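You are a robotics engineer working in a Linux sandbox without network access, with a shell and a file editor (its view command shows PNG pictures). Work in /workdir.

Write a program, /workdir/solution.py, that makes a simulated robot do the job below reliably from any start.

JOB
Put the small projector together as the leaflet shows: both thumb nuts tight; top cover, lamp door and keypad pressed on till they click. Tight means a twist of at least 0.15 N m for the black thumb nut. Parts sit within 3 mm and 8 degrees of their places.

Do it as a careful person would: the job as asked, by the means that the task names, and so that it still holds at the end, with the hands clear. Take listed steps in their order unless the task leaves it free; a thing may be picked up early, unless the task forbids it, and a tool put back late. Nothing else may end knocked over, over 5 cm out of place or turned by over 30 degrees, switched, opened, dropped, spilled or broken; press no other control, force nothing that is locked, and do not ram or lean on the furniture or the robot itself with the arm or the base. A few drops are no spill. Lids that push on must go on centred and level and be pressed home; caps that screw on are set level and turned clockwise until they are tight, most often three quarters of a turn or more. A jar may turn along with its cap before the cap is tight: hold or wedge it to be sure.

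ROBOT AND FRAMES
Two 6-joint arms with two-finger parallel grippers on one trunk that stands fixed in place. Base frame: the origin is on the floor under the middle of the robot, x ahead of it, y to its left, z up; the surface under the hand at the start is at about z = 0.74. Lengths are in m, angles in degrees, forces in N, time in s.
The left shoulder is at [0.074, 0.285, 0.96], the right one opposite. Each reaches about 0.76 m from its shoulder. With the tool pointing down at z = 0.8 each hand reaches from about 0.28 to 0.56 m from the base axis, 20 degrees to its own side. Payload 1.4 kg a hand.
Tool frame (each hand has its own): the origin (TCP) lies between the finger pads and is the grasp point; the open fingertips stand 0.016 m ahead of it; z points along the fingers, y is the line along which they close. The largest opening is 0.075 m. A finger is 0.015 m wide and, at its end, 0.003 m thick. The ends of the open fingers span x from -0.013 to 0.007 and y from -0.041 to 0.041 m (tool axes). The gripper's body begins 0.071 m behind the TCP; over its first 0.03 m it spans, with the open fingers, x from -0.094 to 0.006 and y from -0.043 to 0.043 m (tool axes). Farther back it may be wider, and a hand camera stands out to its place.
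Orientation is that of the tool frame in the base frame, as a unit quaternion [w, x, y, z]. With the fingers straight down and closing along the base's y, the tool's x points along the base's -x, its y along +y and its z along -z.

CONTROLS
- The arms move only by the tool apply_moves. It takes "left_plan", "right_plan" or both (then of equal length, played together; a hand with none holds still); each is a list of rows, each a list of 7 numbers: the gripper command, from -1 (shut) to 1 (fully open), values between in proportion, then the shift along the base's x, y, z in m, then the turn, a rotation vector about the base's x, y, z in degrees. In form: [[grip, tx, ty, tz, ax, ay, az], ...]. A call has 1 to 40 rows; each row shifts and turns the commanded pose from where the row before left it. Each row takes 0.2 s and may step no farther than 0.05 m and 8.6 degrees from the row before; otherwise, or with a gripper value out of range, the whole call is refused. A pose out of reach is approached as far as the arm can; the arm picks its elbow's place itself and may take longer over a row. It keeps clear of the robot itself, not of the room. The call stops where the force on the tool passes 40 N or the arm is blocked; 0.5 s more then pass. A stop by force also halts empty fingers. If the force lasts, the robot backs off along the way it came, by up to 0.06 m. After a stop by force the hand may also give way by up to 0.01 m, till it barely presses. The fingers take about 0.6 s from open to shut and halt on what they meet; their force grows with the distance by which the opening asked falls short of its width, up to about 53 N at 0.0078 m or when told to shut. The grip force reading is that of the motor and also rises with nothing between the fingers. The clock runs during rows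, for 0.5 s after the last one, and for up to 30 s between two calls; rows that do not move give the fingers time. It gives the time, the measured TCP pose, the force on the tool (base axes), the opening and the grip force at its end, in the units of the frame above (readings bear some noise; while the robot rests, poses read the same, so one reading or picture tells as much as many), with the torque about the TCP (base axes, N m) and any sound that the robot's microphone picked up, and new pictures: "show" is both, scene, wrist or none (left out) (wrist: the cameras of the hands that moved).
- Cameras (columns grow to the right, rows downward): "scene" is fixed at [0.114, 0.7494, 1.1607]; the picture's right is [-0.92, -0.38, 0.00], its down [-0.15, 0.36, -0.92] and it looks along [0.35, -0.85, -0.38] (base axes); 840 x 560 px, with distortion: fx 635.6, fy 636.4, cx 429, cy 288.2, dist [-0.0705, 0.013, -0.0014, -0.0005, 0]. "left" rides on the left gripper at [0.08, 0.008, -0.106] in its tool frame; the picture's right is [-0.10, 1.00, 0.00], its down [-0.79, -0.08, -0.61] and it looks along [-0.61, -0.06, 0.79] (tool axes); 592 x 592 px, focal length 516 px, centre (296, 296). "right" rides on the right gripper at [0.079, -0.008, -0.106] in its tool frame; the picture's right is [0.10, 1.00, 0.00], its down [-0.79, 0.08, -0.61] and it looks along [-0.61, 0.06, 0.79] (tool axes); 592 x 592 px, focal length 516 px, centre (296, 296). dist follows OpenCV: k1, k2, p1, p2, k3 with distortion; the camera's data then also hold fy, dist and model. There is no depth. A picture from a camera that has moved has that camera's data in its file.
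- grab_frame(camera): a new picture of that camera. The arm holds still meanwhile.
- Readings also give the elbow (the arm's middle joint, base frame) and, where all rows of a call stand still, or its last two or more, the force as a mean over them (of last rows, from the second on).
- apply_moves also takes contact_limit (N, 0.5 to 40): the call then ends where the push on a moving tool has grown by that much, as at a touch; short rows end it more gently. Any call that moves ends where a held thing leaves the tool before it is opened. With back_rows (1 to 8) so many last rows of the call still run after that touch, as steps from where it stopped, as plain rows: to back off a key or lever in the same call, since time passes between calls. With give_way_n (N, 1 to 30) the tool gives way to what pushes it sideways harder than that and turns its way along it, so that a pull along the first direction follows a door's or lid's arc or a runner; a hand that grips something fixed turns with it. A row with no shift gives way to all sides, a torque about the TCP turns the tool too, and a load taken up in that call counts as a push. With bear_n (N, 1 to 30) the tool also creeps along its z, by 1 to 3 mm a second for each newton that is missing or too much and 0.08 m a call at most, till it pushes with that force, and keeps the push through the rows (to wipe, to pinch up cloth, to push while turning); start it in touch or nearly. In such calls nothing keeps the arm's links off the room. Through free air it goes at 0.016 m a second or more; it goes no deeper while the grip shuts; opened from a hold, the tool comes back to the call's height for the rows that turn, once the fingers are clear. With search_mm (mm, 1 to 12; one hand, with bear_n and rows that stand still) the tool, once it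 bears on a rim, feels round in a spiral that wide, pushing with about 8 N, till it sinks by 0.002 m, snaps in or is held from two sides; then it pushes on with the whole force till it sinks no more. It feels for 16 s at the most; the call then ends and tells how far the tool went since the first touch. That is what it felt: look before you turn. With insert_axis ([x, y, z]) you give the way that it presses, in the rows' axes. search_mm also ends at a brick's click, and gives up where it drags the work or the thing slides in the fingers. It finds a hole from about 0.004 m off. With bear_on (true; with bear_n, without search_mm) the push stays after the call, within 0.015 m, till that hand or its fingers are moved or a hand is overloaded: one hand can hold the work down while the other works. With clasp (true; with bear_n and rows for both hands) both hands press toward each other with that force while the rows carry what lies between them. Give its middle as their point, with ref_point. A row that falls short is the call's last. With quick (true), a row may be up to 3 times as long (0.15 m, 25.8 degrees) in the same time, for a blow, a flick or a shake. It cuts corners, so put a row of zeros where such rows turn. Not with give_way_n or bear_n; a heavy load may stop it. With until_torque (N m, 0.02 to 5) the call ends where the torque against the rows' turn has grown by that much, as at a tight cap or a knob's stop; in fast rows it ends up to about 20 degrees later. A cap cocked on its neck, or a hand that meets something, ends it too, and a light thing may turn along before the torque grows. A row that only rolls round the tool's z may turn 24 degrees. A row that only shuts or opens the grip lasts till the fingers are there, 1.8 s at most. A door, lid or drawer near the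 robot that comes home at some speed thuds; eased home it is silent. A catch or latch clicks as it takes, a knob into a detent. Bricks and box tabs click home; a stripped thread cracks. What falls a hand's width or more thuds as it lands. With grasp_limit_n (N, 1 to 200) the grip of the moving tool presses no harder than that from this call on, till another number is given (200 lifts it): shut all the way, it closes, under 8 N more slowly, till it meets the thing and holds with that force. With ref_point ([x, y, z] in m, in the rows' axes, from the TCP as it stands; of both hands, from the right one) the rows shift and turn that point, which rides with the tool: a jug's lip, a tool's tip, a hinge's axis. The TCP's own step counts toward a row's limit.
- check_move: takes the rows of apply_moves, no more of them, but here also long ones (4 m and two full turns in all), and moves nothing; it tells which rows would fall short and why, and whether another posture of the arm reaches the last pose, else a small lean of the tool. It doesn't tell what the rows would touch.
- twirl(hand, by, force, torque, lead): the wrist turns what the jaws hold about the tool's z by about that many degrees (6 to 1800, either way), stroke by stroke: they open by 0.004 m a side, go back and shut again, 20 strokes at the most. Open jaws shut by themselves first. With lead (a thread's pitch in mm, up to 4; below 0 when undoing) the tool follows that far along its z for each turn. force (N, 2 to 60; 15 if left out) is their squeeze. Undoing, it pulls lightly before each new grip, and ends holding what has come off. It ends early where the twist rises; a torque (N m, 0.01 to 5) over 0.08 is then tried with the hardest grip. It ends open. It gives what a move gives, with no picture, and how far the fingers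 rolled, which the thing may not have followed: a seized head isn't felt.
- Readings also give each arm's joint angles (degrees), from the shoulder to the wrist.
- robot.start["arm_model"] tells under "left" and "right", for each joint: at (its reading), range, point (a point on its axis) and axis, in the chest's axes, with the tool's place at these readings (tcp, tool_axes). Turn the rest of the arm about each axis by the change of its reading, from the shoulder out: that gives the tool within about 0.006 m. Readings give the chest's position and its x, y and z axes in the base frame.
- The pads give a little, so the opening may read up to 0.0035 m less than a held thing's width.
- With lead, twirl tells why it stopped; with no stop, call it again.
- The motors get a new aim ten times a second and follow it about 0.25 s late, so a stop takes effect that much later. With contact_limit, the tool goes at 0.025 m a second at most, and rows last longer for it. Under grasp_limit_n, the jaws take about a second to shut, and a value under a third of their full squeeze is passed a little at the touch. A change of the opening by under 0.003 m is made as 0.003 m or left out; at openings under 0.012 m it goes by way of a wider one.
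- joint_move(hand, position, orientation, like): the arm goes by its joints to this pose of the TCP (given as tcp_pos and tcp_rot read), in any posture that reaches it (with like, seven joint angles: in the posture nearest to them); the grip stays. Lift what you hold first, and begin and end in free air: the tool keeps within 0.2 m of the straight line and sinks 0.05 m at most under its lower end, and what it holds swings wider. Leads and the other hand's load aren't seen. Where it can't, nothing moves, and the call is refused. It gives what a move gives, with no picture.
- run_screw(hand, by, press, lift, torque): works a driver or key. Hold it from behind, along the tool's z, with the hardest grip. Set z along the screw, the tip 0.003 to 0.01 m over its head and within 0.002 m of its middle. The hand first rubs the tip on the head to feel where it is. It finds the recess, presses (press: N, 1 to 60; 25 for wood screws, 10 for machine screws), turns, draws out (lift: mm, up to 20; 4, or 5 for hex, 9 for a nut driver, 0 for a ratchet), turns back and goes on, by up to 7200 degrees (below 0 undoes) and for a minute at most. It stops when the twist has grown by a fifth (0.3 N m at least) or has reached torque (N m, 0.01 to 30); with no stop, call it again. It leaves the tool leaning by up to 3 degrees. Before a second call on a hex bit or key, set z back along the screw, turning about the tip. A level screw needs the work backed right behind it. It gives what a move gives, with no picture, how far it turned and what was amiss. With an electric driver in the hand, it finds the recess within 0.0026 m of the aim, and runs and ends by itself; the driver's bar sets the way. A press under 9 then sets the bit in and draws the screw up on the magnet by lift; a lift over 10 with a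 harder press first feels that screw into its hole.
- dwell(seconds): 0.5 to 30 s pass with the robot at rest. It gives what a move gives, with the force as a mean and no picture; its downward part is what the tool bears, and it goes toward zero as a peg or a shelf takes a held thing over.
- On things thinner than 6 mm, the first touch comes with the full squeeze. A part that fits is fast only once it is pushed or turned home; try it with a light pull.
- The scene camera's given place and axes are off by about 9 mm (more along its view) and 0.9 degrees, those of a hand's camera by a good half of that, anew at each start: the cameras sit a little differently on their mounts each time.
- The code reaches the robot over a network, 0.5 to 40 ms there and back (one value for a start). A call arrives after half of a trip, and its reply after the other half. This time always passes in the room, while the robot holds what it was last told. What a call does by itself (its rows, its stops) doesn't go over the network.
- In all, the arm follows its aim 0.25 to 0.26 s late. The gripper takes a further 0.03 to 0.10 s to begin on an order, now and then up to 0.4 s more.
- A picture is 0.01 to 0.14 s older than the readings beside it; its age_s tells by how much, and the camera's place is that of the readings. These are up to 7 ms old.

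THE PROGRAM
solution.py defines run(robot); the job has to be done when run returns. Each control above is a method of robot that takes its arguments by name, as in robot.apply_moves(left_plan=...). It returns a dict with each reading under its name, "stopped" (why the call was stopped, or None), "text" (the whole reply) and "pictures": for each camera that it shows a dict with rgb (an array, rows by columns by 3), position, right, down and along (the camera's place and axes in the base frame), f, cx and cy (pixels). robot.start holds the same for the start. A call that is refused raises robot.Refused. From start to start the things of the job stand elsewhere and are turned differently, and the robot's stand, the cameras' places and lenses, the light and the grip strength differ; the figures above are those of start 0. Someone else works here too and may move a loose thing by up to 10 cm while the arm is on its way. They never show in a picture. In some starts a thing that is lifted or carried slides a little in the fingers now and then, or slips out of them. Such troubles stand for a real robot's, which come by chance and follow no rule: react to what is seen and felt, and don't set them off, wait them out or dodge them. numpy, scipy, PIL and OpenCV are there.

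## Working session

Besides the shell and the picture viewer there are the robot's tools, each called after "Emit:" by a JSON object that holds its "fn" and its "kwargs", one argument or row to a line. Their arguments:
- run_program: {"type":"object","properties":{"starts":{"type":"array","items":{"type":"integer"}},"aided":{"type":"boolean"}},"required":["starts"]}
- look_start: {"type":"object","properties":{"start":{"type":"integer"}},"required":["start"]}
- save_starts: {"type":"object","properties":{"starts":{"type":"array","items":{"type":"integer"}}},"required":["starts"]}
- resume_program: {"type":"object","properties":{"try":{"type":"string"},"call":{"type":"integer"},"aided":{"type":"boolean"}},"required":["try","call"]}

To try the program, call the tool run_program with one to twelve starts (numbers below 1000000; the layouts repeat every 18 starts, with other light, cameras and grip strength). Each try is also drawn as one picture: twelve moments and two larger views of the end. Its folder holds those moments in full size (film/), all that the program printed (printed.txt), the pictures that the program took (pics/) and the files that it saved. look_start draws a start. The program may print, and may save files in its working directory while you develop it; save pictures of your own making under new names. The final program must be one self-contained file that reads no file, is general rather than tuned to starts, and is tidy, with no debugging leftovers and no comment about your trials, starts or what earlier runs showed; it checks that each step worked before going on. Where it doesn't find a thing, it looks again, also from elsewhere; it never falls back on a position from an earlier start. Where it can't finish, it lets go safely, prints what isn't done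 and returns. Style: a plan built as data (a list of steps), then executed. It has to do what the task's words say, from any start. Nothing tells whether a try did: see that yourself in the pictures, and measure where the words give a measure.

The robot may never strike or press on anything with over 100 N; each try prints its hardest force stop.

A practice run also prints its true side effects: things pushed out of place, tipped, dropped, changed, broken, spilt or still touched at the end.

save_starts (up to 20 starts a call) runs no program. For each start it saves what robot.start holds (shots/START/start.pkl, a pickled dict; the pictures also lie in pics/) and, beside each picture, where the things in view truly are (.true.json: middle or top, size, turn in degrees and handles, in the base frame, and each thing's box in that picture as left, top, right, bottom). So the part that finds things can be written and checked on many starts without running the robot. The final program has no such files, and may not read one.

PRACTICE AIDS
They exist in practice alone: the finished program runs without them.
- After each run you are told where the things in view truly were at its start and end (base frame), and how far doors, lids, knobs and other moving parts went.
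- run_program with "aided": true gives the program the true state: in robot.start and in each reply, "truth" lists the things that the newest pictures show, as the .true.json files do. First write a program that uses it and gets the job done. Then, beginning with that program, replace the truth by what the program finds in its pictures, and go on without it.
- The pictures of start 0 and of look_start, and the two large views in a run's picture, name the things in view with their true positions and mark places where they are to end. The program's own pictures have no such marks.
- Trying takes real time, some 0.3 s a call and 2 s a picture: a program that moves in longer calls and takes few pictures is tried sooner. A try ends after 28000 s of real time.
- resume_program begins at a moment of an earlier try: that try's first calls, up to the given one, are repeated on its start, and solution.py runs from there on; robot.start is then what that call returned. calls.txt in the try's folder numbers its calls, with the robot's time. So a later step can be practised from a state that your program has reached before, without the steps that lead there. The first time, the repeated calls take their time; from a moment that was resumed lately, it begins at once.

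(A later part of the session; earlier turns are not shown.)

View /workdir/v/a.jpg

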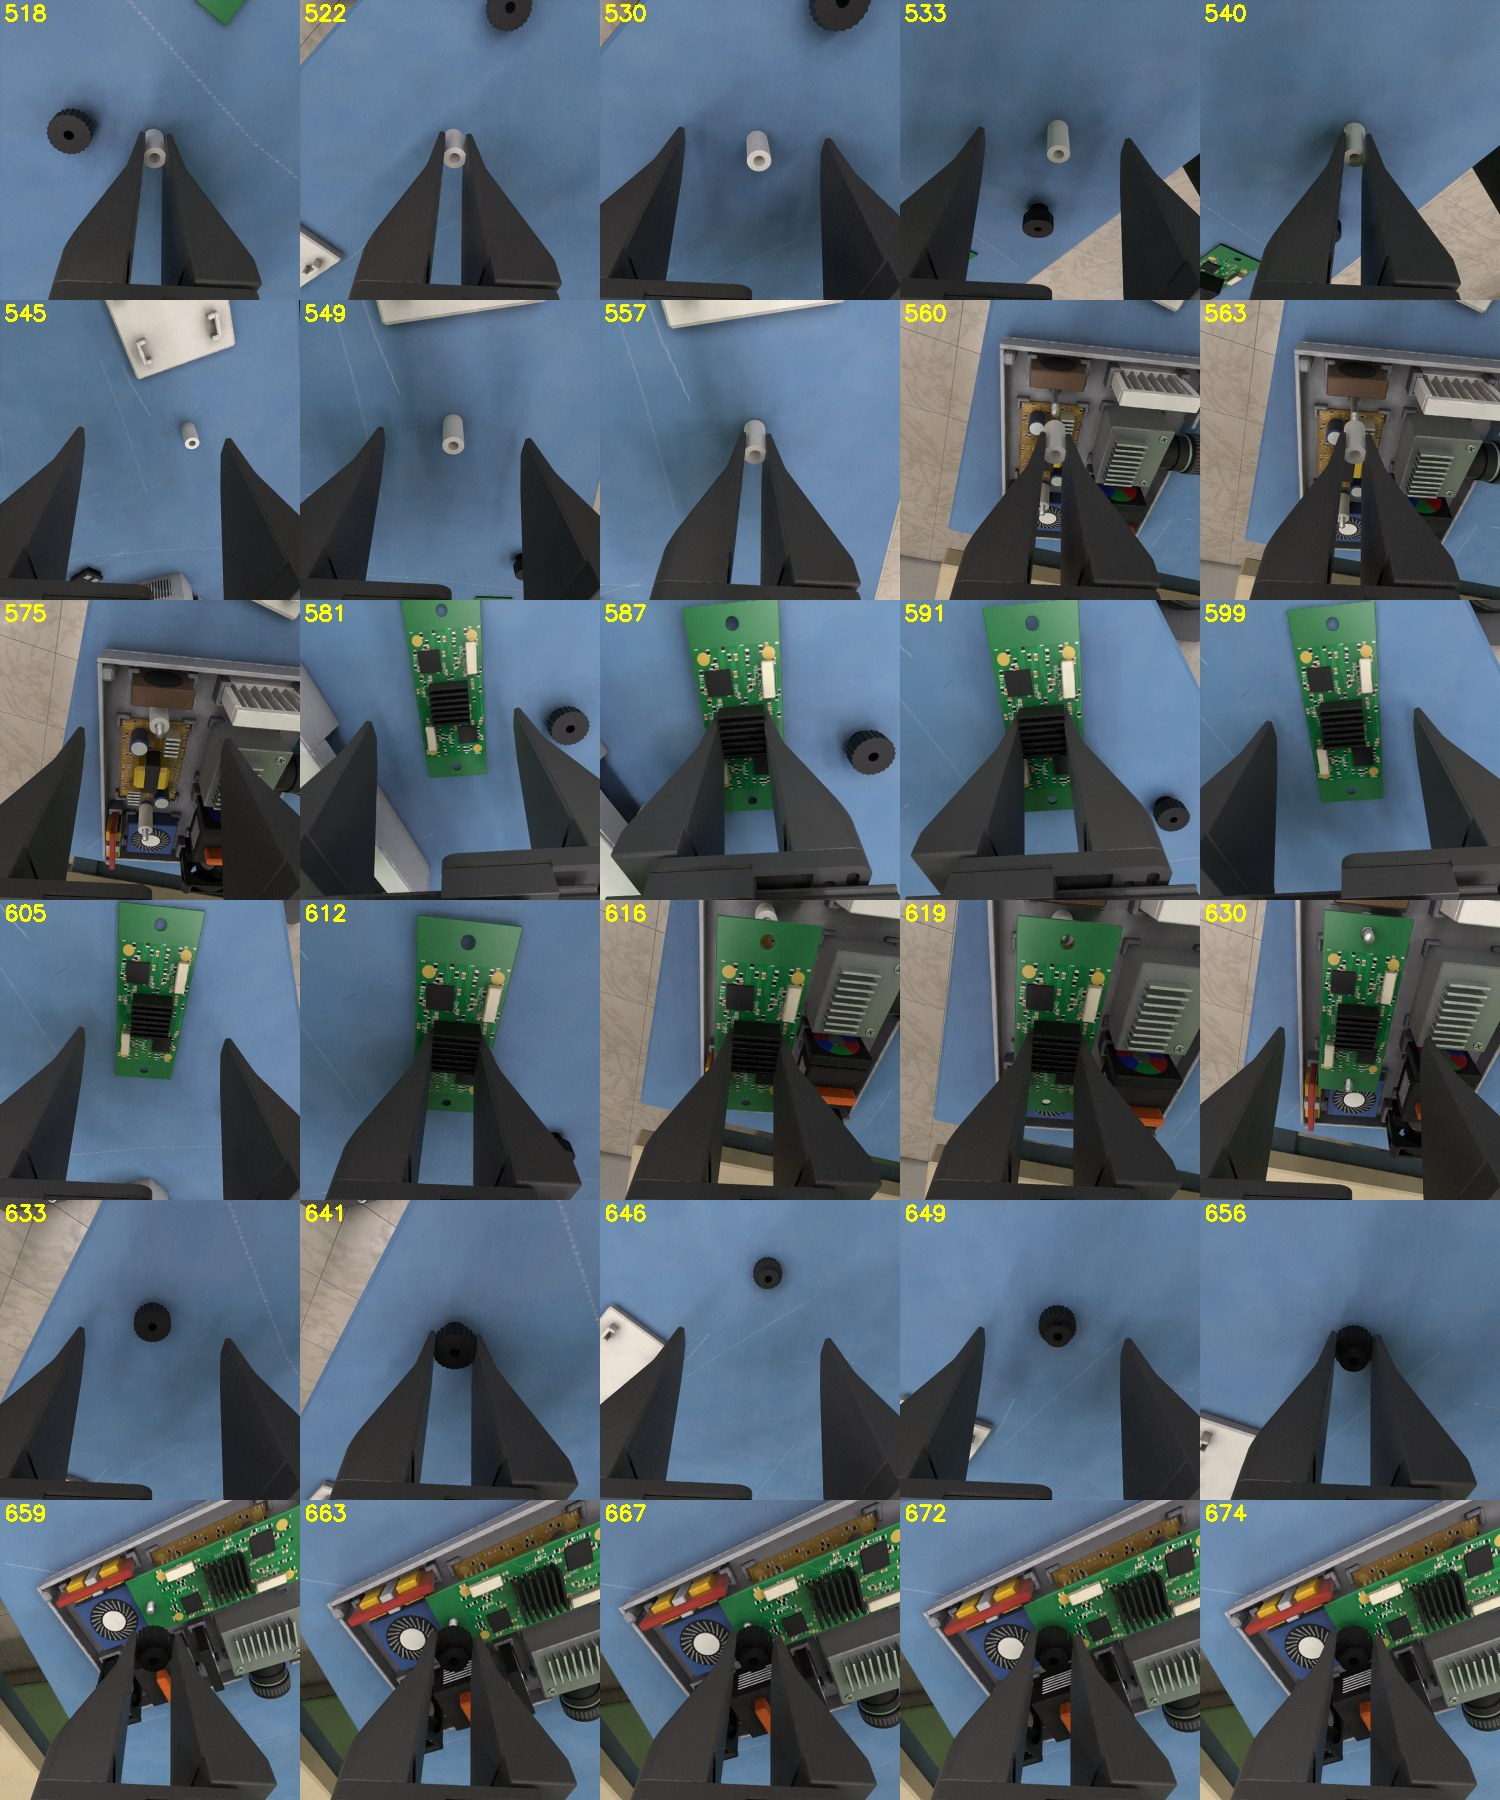

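View /workdir/v/b.jpg

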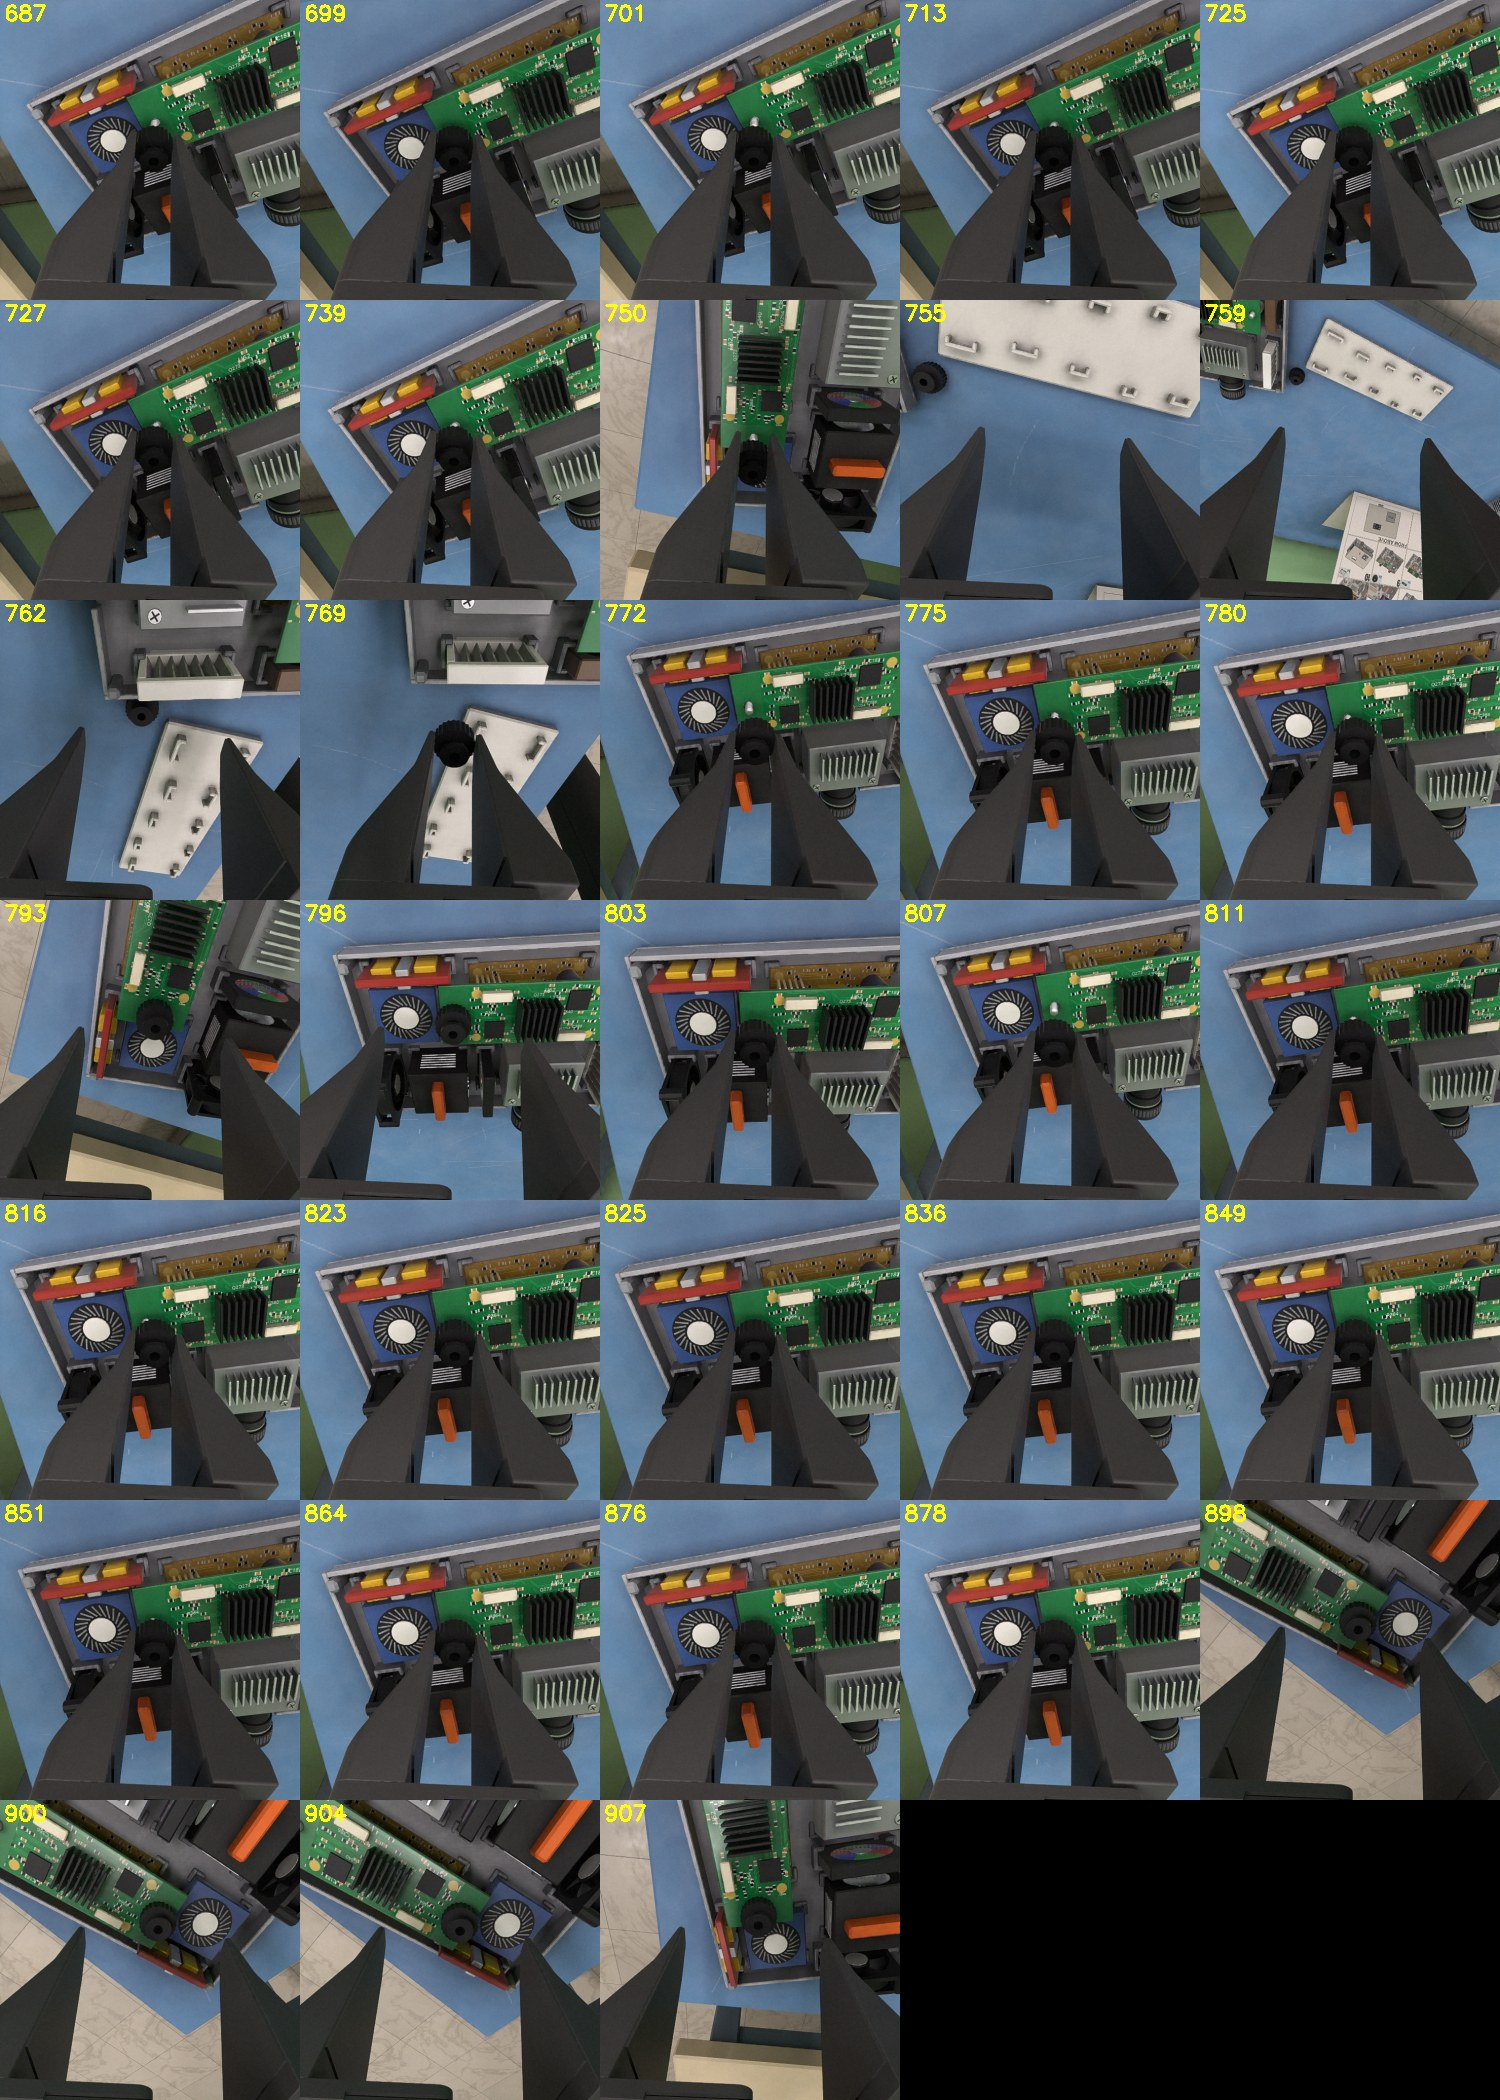

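```bash
cd /workdir; cat src/c_parts.py; cat src/e_find.py
```

```text
# ---------------------------------------------- the parts and the gripper (mm)

BOTH = (1, -1)
BLACK, WHITE, FINGER_GREY = (36, 38, 41), (208, 214, 222), (62, 63, 68)
CASE_GREY, HOLDER_GREY = (172, 175, 182), (168, 172, 175)
FEET, FLOOR, BOSS, RIM, POST_TOP, STUD_TOP = 5.0, 8.0, 14.0, 23.8, 31.0, 48.0
BOARD_LEVEL, NUT_LEVEL, COVER_HEIGHT = 38.0, 39.6, 43.0
STUDS = [(-31, 36), (72, 36)]
WALLS = [(105, (72, 75)), ((-105, 14), (-75, -72)), ((56, 105), (-75, -72)), ((-105, -102), 75), ((102, 105), 75)]

# bay: middle, half size of the label, its colour, half size of the part, height of the brackets
BAYS = {
    "wheel": ((-8, -28), (5.5, 16), (55, 58, 60), (4, 22), 12),
    "optics": ((35, -28), (22, 8), (112, 114, 118), (28, 23), 5),
    "fan": ((-88, -30), (8, 19), (50, 52, 54), (7.5, 25), 12),
    "lamp": ((-46, -34), (17, 8), (215, 115, 70), (23, 23), 5),
    "blower": ((-66, 28), (17, 8), (70, 92, 158), (23, 23), 5),
    "ballast": ((-60, 63), (22, 4), (135, 55, 55), (28, 2.5), 12),
    "mains": ((20, 36), (34, 8), (165, 137, 75), (40, 25), 5),
    "filter": ((88, -28), (6.5, 19), (215, 218, 214), (5, 25), 12),
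    "speaker": ((90, 36), (7.5, 12), (95, 77, 62), (6, 18), 12),
}
SLOTS = {"fan": -84, "speaker": -42, "wheel": 0, "ballast": 42, "filter": 84}


def brackets(middle, half, span, colour, trust):
    """Four corner brackets round a part; those of a slim part join into two clips."""
    (x, y), a, b = middle, half[0] + 0.45, half[1] + 0.45
    leg_x, leg_y = (a, 4) if a < 10 else (4, b) if b < 10 else (7, 7)
    solids = []
    for s in BOTH:
        for t in BOTH:
            solids += [box((x + s * a, x + s * (a + 2.9)), (y + t * (b - leg_y), y + t * (b + 2.9)), span, colour, 0.6, trust),
                       box((x + s * (a - leg_x), x + s * (a + 2.9)), (y + t * b, y + t * (b + 2.9)), span, colour, 0.6, trust)]
    return solids


def case_solids(parts=0):
    """The case; its floor gets less light the more parts it holds."""
    dim, wall = lambda colour: np.multiply(colour, 1 - 0.05 * parts), (FEET + 1, RIM)
    solids = [box(105, 75, (FEET, FLOOR - 0.1), CASE_GREY, trust=0), box(102, 72, (FEET + 1, FLOOR), dim(CASE_GREY), trust=0)]
    solids += [box(x, y, wall, CASE_GREY, 0.5) for x, y in WALLS]
    solids += [box((s * 95, s * 102), (t * 65, t * 72), (FEET + 1, POST_TOP), CASE_GREY, 1.4, 0.5) for s in BOTH for t in BOTH]
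    for (x, y), (a, b), colour, half, height in BAYS.values():
        solids.append(box((x - a, x + a), (y - b, y + b), (FLOOR, FLOOR + 0.1), dim(colour)))
        solids += brackets((x, y), half, (FLOOR, FLOOR + height), dim(CASE_GREY) * 0.93, 0.7 - 0.03 * parts)
    for stud in STUDS:
        solids += [rod(stud, 4.2, (FLOOR, BOSS), dim(CASE_GREY), trust=0.3),
                   rod(stud, 2.4, (FLOOR, STUD_TOP), (190, 192, 195), bevel=0.8, trust=0.3, n=10)]
    return solids


def cover_solids():
    top = (COVER_HEIGHT - 3, COVER_HEIGHT)
    strips = [(104.6, (-74.6, -58)), ((-104.6, -72), (-58, -10)), ((-20, 104.6), (-58, -10)), (104.6, (-10, 22)),
              ((-104.6, 8), (22, 48)), ((52, 104.6), (22, 48)), (104.6, (48, 74.6))]
    return ([box(x, y, top, WHITE) for x, y in strips] + [box(x, y, (0, top[0]), WHITE, 0.3) for x, y in WALLS]
            + [box((14, 56), (-75, -72), (24, top[0]), WHITE, 0.3)])


def holder_solids():
    solids = [box(38, 105, (2.7, FLOOR), HOLDER_GREY, 0.5)]
    for name, y in SLOTS.items():
        solids += brackets((0, y), sorted(BAYS[name][3], reverse=True), (FLOOR, 16), HOLDER_GREY, 0.3)
    return solids


def leaflet_solids():
    """The leaflet leans back on its stand by 30 degrees."""
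    return [Solid(*(rectangle((z * 0.577, z * 0.577 + 5), 220, z) for z in (low, low + 26)), (235, 235, 235), trust=0)
            for low in range(0, 260, 26)]


def wheel_solids():
    solids = [box(22, 4, (0, 46), BLACK, 0.4), rod((0, 25), 6, 4.2, (185, 188, 188), 1, trust=0.4)]
    for k, colour in enumerate([(95, 95, 195), (80, 160, 100), (190, 95, 95)] * 2):
        arc = np.radians(60 * k + np.arange(0, 61, 15))
        for s in BOTH:
            sector = [(0, 25), *np.c_[-s * 17 * np.cos(arc), 25 + 17 * np.sin(arc)]]
            solids.append(prism(sector, (s * 3.5, s * 4.1), colour, 1, trust=0.4))
    return solids


def optics_solids():
    solids = [box(28, 23, (0, 34), (116, 122, 130), 0.6), box(20, (-2.7, 21.3), (34, 43), (110, 116, 121), trust=0.2)]
    solids += [rod((0, 19), radius, span, colour, 1, bevel) for radius, span, colour, bevel in (
        (13, (-23, -35), BLACK, 0), (15, (-35, -44.5), (50, 54, 58), 0), (16.4, (-44.5, -60.4), (54, 58, 63), 1))]
    return solids + [rod((s * 22, -16), 2.8, (34, 35), (165, 170, 175), trust=0.2, n=10) for s in BOTH]


def mains_solids():
    solids = [box(40, 25, (0, 2), (135, 115, 72), 0.2), box(13.7, 5.3, (2, 22.5), (48, 50, 48), 0.3),
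              box(10.8, 13, (2, 21.3), (165, 148, 62), 1.8, 0.5)]
    for s in BOTH:
        solids += [rod((s * 27, s * 11), 6.7, (2, 20), (58, 66, 100), bevel=0.5),
                   rod((s * 27, s * 11), 5.7, (19, 20.1), (155, 166, 175), trust=0.5),
                   box((s * 19, s * 35), (-s * 7, -s * 17), (2, 16.8), (120, 124, 126), trust=0.3)]
    return solids


def video_solids():
    solids = [box(60, 22, (0, 1.6), (60, 112, 78), 0.1), box(12, 11.7, (1.6, 16), (24, 27, 27))]
    for s in BOTH:
        solids += [box((s * 18.5, s * 31.5), (s * 3.5, s * 16.5), (1.6, 4), (40, 43, 43)),
                   box((s * 18, s * 36), (-s * 12, -s * 18), (1.6, 7), (185, 190, 172), 0.4, 0.3),
                   rod((s * 51.5, 0), 2.8, (1, 1.65), (50, 72, 90), trust=0.3)]
    return solids


def keypad_solids():
    solids = [box(24.5, 15.5, (4.7, 11), (38, 41, 46), 1.4), box(21.5, 12.5, (0, 4.7), (12, 16, 22)),
              rod((0, 0), 5, (10, 12), (48, 88, 160))]
    return solids + [box((s * 11, s * 21), (t * 3, t * 11), (10, 12), (122, 128, 138), 0.1) for s in BOTH for t in BOTH]


class Kind:
    """A kind of thing: its title, its model, and how many turns about z leave it looking the same."""

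    def __init__(self, title, solids, symmetry):
        self.title, self.shape, self.symmetry = title, Shape(solids, 0.8 if len(solids) < 12 else 1.2), symmetry
        self.size = self.shape.high - self.shape.low
        self.middle = (self.shape.high + self.shape.low) / 2


ROUND = 24
KINDS = {
    "case": Kind("bottom case", case_solids(), 1),
    "cover": Kind("top cover", cover_solids(), 1),
    "holder": Kind("module holder", holder_solids(), 1),
    "leaflet": Kind("leaflet", leaflet_solids(), 1),
    "wheel": Kind("colour wheel", wheel_solids(), 2),
    "optics": Kind("optical unit", optics_solids(), 1),
    "fan": Kind("exhaust fan", [box(25, 7.5, (0, 50), (30, 33, 37), 0.4),
                                rod((0, 25), 8, (0, -7.6), (165, 175, 180), 1, trust=0.1)], 1),
    "lamp": Kind("lamp", [box(23, 23, (0, 35), BLACK, 0.4), box(4, 17, (35, 48), (145, 76, 46), 1),
                          rod((0, 18.6), 14.4, 23.3, (103, 150, 200), 0), box(15, 23.3, (9, 29), (108, 116, 120), trust=0)], 2),
    "ballast": Kind("ballast card", [box(28, 2.5, (0, 36), (128, 60, 60), 0.4), box(4.2, 6, (9, 32), (145, 150, 162), 0.5, 0.5)]
                    + [box((s * 6.5, s * 20), 6.1, (8.4, 28), (150, 125, 58), 0.6) for s in BOTH], 2),
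    "blower": Kind("blower", [box(23, 23, (0, 15.8), (57, 79, 128), 0.5), rod((0, 0), 19, (15, 16), (64, 69, 75)),
                              rod((0, 0), 9.1, (15, 17), (180, 188, 195))], 4),
    "mains": Kind("mains board", mains_solids(), 2),
    "filter": Kind("filter", [box(25, 5, (0, 42), WHITE, 0.4), box(20.7, 5.1, (4, 37.8), (140, 143, 135))], 2),
    "speaker": Kind("loudspeaker", [box(18, 6, (0, 30), (84, 73, 70), 0.5), rod((0, 15.5), 12.1, 6.2, BLACK, 1)], 2),
    "spacer": Kind("spacer", [rod((0, 0), 6, (0, 24), (210, 218, 222)), rod((0, 0), 2.85, (23, 24.05), (113, 115, 115))], ROUND),
    "video": Kind("video board", video_solids(), 2),
    "nut": Kind("thumb nut", [rod((0, 0), 11.4, (8.4, 18), (36, 39, 43)), rod((0, 0), 7.4, (0, 2.6), (24, 27, 31)),
                              rod((0, 0), 6, (2.6, 8.4), (12, 15, 19)), rod((0, 0), 2.6, (-0.05, 18.05), (7, 7, 8))], ROUND),
    "keypad": Kind("keypad", keypad_solids(), 2),
    "door": Kind("lamp door", [box(28.5, 26.5, (6, 8.2), (150, 156, 166), 0.35), box(15.2, 3.4, (8.2, 19), (150, 156, 166), 1, 0.5),
                               box(25.5, 23.5, (0, 6), (50, 58, 68), trust=0.3), box(25, 23, (-0.05, 1), (150, 156, 166), trust=0)], 2),
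}


class Seat:
    """A part's place: what takes it, its pose there, and from what height (mm) on it is guided."""

    def __init__(self, host, spot, z, yaw, entry, depth=0.0):
        self.host, self.S = host, flat(spot[0] / 1000, spot[1] / 1000, z / 1000, yaw)
        self.entry, self.depth, self.shallow = entry / 1000, depth / 1000, entry - depth < 4.5 or host == "cover"
        self.in_case = raised(self.S, RIM / 1000 * (host == "cover"))


SEATS = {name: Seat("case", bay[0], FLOOR, 90 * (bay[3][0] < 10), bay[4]) for name, bay in BAYS.items()}
SEATS.update({f"spacer {k}": Seat("case", stud, BOSS, 0, STUD_TOP - BOSS, 12) for k, stud in enumerate(STUDS, 1)})
SEATS["video"] = Seat("case", np.mean(STUDS, 0), BOARD_LEVEL, 0, STUD_TOP - BOARD_LEVEL)
SEATS.update({f"nut {k}": Seat("case", stud, NUT_LEVEL, 0, STUD_TOP - NUT_LEVEL, 5.6) for k, stud in enumerate(STUDS, 1)})
SEATS["cover"] = Seat("case", (0, 0), RIM, 0, POST_TOP - RIM)
SEATS["keypad"] = Seat("cover", (30, 35), COVER_HEIGHT - 4.7, 0, 4.7)
SEATS["door"] = Seat("cover", (-46, -34), COVER_HEIGHT - 6, 0, 6)

# z, x from, x to, and the y of a finger's inner and outer side beyond half the opening
FINGER_SECTIONS = [(16, -5, 7, 0, 2.5), (0, -18.7, 7.4, 0.5, 5.3), (-12.5, -29.4, 7.7, 0.9, 7.4),
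                   (-30, -44, 8.1, 2, 14.1), (-45.6, -64, 8.5, 3, 20.1), (-64.4, -97, 9, 4.2, 26)]


def gripper_shape(opening, margin=0.0):
    """The fingers and their rail in the tool's frame; with a margin they only serve to hide things."""
    half = opening * 500
    solids = [box((-100, 17), 70, (-80, -68), FINGER_GREY, trust=0)]
    for s in BOTH:
        rings = [rectangle((x0 - margin, x1 + margin), (s * (half + y0 - margin), s * (half + y1 + margin)), z + margin)
                 for z, x0, x1, y0, y1 in FINGER_SECTIONS]
        solids += [Solid(rings[k], rings[k + 1], FINGER_GREY, trust=float(k < 3 and not margin)) for k in range(5)]
    return Shape(solids, 0.6)


# ---------------------------------------------------- finding things by their looks

# the turns by which a part may come to rest: the slim ones tip over easily, and some only get so by a fall
SLIM = {"fan": [rx(90), rx(-90)], **{kind: [rx(90)] for kind in ("wheel", "filter", "speaker", "ballast", "spacer")}}
LYING = {**SLIM, "nut": [rx(90), rx(64.5)], "blower": [rx(90)], "lamp": [rx(90), ry(90)], "optics": [rx(-90), ry(90), ry(-90)]}
FALLEN = {"door": [rx(180), rx(155)], "keypad": [rx(180), rx(90), ry(90)], "filter": [ry(90)], "speaker": [ry(90)],
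          **{kind: [rx(180)] for kind in ("nut", "blower", "mains", "video")}}
INNER, RING = 96, 48


def poised(kind, R):
    """The pose in which a thing that is turned so touches the ground, with its middle over the origin."""
    corners = KINDS[kind].shape.corners @ R.T
    middle = (corners.min(0) + corners.max(0)) / 2
    return pose((-middle[0], -middle[1], -corners[:, 2].min() * (R[2, 2] < 1)), R)


@functools.cache
def stances(kind):
    """The poses in which a thing may rest, upright first."""
    return [poised(kind, R) for R in (np.eye(3), *LYING.get(kind, ()), *FALLEN.get(kind, ()))]


def stance_of(kind, T):
    return max(stances(kind), key=lambda rest: rest[2, :3] @ T[2, :3])


def at_rest(kind, T):
    """The pose near T in which a thing rests flat on the bench."""
    rest = stance_of(kind, T)
    moved = T @ inv(rest)
    return flat(*moved[:2, 3], BENCH, yaw_of(moved)) @ rest


def shades(rgb):
    """Colours as a brightness, two tints, and the leeway of the tints."""
    r, g, b = np.moveaxis(rgb, -1, 0)
    light = (r + g + b) / 3
    red, blue = (r - g) / (light + 40), (b - g) / (light + 40)
    return np.array([np.log(light + 40), red, blue, 0.085 + 0.35 * np.maximum(np.abs(red), np.abs(blue))])


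def alike(found, due):
    """How well shades agree with those that are due."""
    off = ((found[0] - due[0]) / 0.3) ** 2 + ((found[1] - due[1]) ** 2 + (found[2] - due[2]) ** 2) / due[3] ** 2
    return 1 / (1 + off / 2) ** 2


def evenly(items, count):
    return items[np.linspace(0, len(items) - 1, count).astype(int)]


@functools.cache
def sketches(kind, shape, stance, elevation):
    """A thing as seen from -x at each of some yaws: the yaws, points on it and round it, and its shades."""
    rest = stances(kind)[stance]
    period = 360 // KINDS[kind].symmetry if abs(rest[2, 2]) > 0.99 else 180 if kind in SLIM else 360
    yaws = np.arange(0, period, 10 if length(KINDS[kind].size) > 0.1 else 15)
    R = ry(elevation) @ np.array([[0, 0, 1], [-1, 0, 0], [0, -1, 0]])
    camera = pose(carry(rest, KINDS[kind].middle) - R[:, 2] * (0.35 + length(KINDS[kind].size)), R)
    points, colours = [], []
    for yaw in yaws:
        T = flat(0, 0, 0, yaw) @ rest
        seen = carry(inv(camera) @ T, shape.corners)
        spots = seen[:, :2] / seen[:, 2:]
        step = np.sqrt(np.ptp(spots, axis=0).prod() / 500)
        grid = np.stack(np.meshgrid(*(np.arange(a - 4 * step, b + 4 * step, step) for a, b in zip(spots.min(0), spots.max(0)))), -1)
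        rays, depth = grid.reshape(-1, 2), np.full(grid[..., 0].size, 9.0)
        faces = shape.cast(inv(camera) @ T, rays, depth)
        away = cv2.distanceTransform((faces < 0).reshape(grid.shape[:2]).astype(np.uint8), cv2.DIST_L2, 3).ravel()
        inner, ring = evenly(np.flatnonzero(away == 0), INNER), evenly(np.flatnonzero((away > 1.5) & (away < 3.5)), RING)
        nearest = np.r_[inner, inner[np.linalg.norm(rays[ring, None] - rays[inner], axis=2).argmin(1)]]
        points.append(carry(camera, np.c_[rays[np.r_[inner, ring]], np.ones(len(nearest))] * depth[nearest, None]))
        colours.append(lit(shape, T, faces[nearest], rays[nearest], camera))
    return yaws, np.moveaxis(points, -1, 0).astype(np.float32), shades(np.array(colours)).astype(np.float32)


class Finder:
    """Rates poses of things by the colours that a view has on them and round them."""

    def __init__(self, view, hidden, where, bare, level=BENCH):
        self.view, self.level = view, level
        shown = ~hidden
        shown[[0, -1]], shown[:, [0, -1]] = False, False
        self.layers = np.array([*shades(cv2.GaussianBlur(view.rgb, (0, 0), 1.3))[:3], bare, shown], np.float32).reshape(5, -1)
        self.seeds = (cv2.blur(bare, (5, 5)) < 0.6) & shown & where

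    def rate(self, places, headings, points, colours):
        """Scores of sketches, given by their points and shades, at places and turned by headings."""
        c, s = (f(np.radians(headings)).astype(np.float32)[..., None] for f in (np.cos, np.sin))
        x, y, z = points
        px, py, pz = np.moveaxis((places - self.view.camera[:3, 3]).astype(np.float32)[..., None, :], -1, 0)
        x, y, z = px + c * x - s * y, py + s * x + c * y, pz + z
        u, v, w = (a * x + b * y + d * z for a, b, d in self.view.camera[:3, :3].T.astype(np.float32))
        scale = np.float32(self.view.f) / np.maximum(w, np.float32(0.01))
        column, row = (np.clip(a * scale + np.float32(middle + 0.5), 0, size - 1).astype(np.int32)
                       for a, middle, size in zip((u, v), self.view.centre, self.view.size))
        *found, bare, shown = self.layers.take(row * self.view.size[0] + column, 1)
        agreed, n = alike(found, colours), round(x.shape[-1] * INNER / (INNER + RING))
        inner = ((0.7 * agreed + 0.3 * (1 - bare)) * shown)[..., :n].sum(-1) / (shown[..., :n].sum(-1) + 1e-3)
        ring = (np.maximum(bare, 0.7 * (1 - agreed)) * shown)[..., n:].sum(-1) / (shown[..., n:].sum(-1) + 1e-3)
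        share = shown.mean(-1)
        return inner * (0.3 + 0.7 * ring) * np.clip(0.55 + 0.6 * share, 0, 1) * (share > 0.35)

    def sightings(self, kind, shape, stance, least=0.42):
        """The likeliest poses of a thing in this stance, with their scores."""
        view, rest, size = self.view, stances(kind)[stance], KINDS[kind].size
        spacing = np.clip(size[:2].min() / 7, 0.003, 0.03)
        every = max(2, int(spacing * view.f / 1.3 / (view.camera[2, 3] - BENCH)))
        pixels = np.argwhere(self.seeds[::every, ::every])[:, ::-1] * every
        places = view.on_level(pixels, self.level + carry(rest, KINDS[kind].middle)[2])
        sight = places - view.camera[:3, 3]
        headings = np.degrees(np.arctan2(sight[:, 1], sight[:, 0]))
        elevations = np.rint(np.degrees(np.arctan2(-sight[:, 2], np.hypot(sight[:, 0], sight[:, 1]))) / 12).astype(int) * 12
        places[:, 2], rated = self.level, []
        for elevation in np.unique(elevations[elevations > 0]).tolist():
            k = np.flatnonzero(elevations == elevation)
            yaws, points, colours = sketches(kind, shape, stance, elevation)
            rough = self.rate(places[k, None], headings[k, None], points[..., 4::8], colours[..., 4::8])
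            i, j = np.unravel_index(np.argsort(-rough, axis=None)[:400], rough.shape)
            scores = self.rate(places[k[i]], headings[k[i]], points[:, j], colours[:, j])
            rated += [(score, a, yaws[b], points[:, b], colours[:, b]) for score, a, b in zip(scores, k[i], j) if score > 0.8 * least]
        rated.sort(key=lambda item: -item[0])
        found = []
        while rated and len(found) < (10 if size.max() > 0.1 else 5):
            _, k, yaw, points, colours = rated[0]
            place, heading = places[k], headings[k]
            rated = [item for item in rated if length(places[item[1]] - place) > 0.4 * size[:2].max()
                     or abs(wrap(item[2] - yaw, 360 / KINDS[kind].symmetry)) > 40]
            for step in (1, 1, 0.5, 0.5, 0.25):
                moves = (np.indices((3, 3, 3)).reshape(3, -1).T - 1) * step
                tried = place + moves * (spacing, spacing, 0), heading + moves[:, 2] * 4
                scores = self.rate(*tried, points, colours)
                place, heading = (values[scores.argmax()] for values in tried)
            found.append((float(scores.max()), flat(*place, heading + yaw) @ rest))
        return [item for item in found if item[0] > least]


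def as_expected(view, scene):
    """For each pixel, how much it looks as the scene or the bare bench should."""
    rows, columns = np.indices(view.size[::-1])[:, ::2, ::2]
    due = view.draw(np.c_[columns.ravel(), rows.ravel()], scene)[3].reshape(*rows.shape, 3)
    agreed = cv2.dilate(alike(shades(view.rgb[::2, ::2]), shades(due)).astype(np.float32), disc(1))
    return np.maximum(view.bare, cv2.resize(np.minimum(1, 1.6 * agreed), view.size))


def perches(view, kind, T, relief):
    """A pose moved along the line of sight till the thing rests on what is under it: level, and tipped each way."""
    body, middle = box_points(KINDS[kind].shape, 0.004), carry(T, KINDS[kind].middle)
    sight = (middle - view.camera[:3, 3]) / (view.camera[2, 3] - middle[2])
    for R in [np.eye(3)] + [turn(rz(angle)[:, 0] * 22) for angle in range(0, 360, 60)]:
        tipped = pose(middle - R @ middle, R) @ T
        for P in (shifted(tipped, sight * depth) for depth in np.arange(-0.05, 0.04, 0.003)):
            points = carry(P, body)
            if np.mean(points[:, 2] < relief.layers[0][relief.cells(points)]) > 0.04:
                break
        yield P


def pixels_over(view, shape, T):
    """A grid of pixels over a thing, also beyond the picture, and which of them the hand leaves free."""
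    spots = view.project(carry(T, shape.corners))
    step = max(1.0, np.sqrt(np.ptp(spots, axis=0).prod() / 2500))
    pixels = np.stack(np.meshgrid(*(np.arange(a, b, step) for a, b in zip(spots.min(0), spots.max(0)))), -1).reshape(-1, 2)
    column, row = np.clip(np.rint(pixels), 0, np.array(view.size) - 1).astype(int).T
    return pixels, view.inside(pixels) & ~view.hidden[row, column], shades(view.rgb[row, column]), step


def resemblance(view, shape, T, others):
    """How well the picture has a thing's colours at T, how well those of the scene without it, and how much would show."""
    pixels, free, found, _ = pixels_over(view, shape, T)
    _, thing, _, colour = view.draw(pixels, [(shape, T), *others])
    shown = free & (thing == 0)
    agreed = [alike(found, shades(due))[shown].sum() / max(1, shown.sum()) for due in (colour, view.draw(pixels, others)[3])]
    return *agreed, shown.sum() / max(1, np.sum(view.draw(pixels, [(shape, T)])[1] == 0))


def stands_free(view, shape, T, others):
    """What share of a thing's surroundings in the picture is bench or holder."""
    taken = view.hidden | view.cover([(shape, T), *others], 3)
    ring = view.cover([(shape, T)], 12) & ~taken
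    found = shades(view.rgb[ring])
    ground = np.maximum(view.bare[ring], alike(found, shades(np.array(HOLDER_GREY, float))))
    return (np.sum(ground > 0.4) + 1) / (len(ground) + 1)


def preference(view, shape, A, B, others):
    """How clearly the picture favours a thing's pose A over B, judged where the two would look different."""
    pixels, free, found, step = pixels_over(view, shape, A)
    (_, one, _, first), (_, other, _, second) = (view.draw(pixels, [(shape, T), *others]) for T in (A, B))
    telling = free & (one <= 0) & (other <= 0) & (np.abs(first - second).max(1) > 45)
    return np.sum((alike(found, shades(first)) - alike(found, shades(second)))[telling]) / (telling.sum() + 120 / step ** 2)
```

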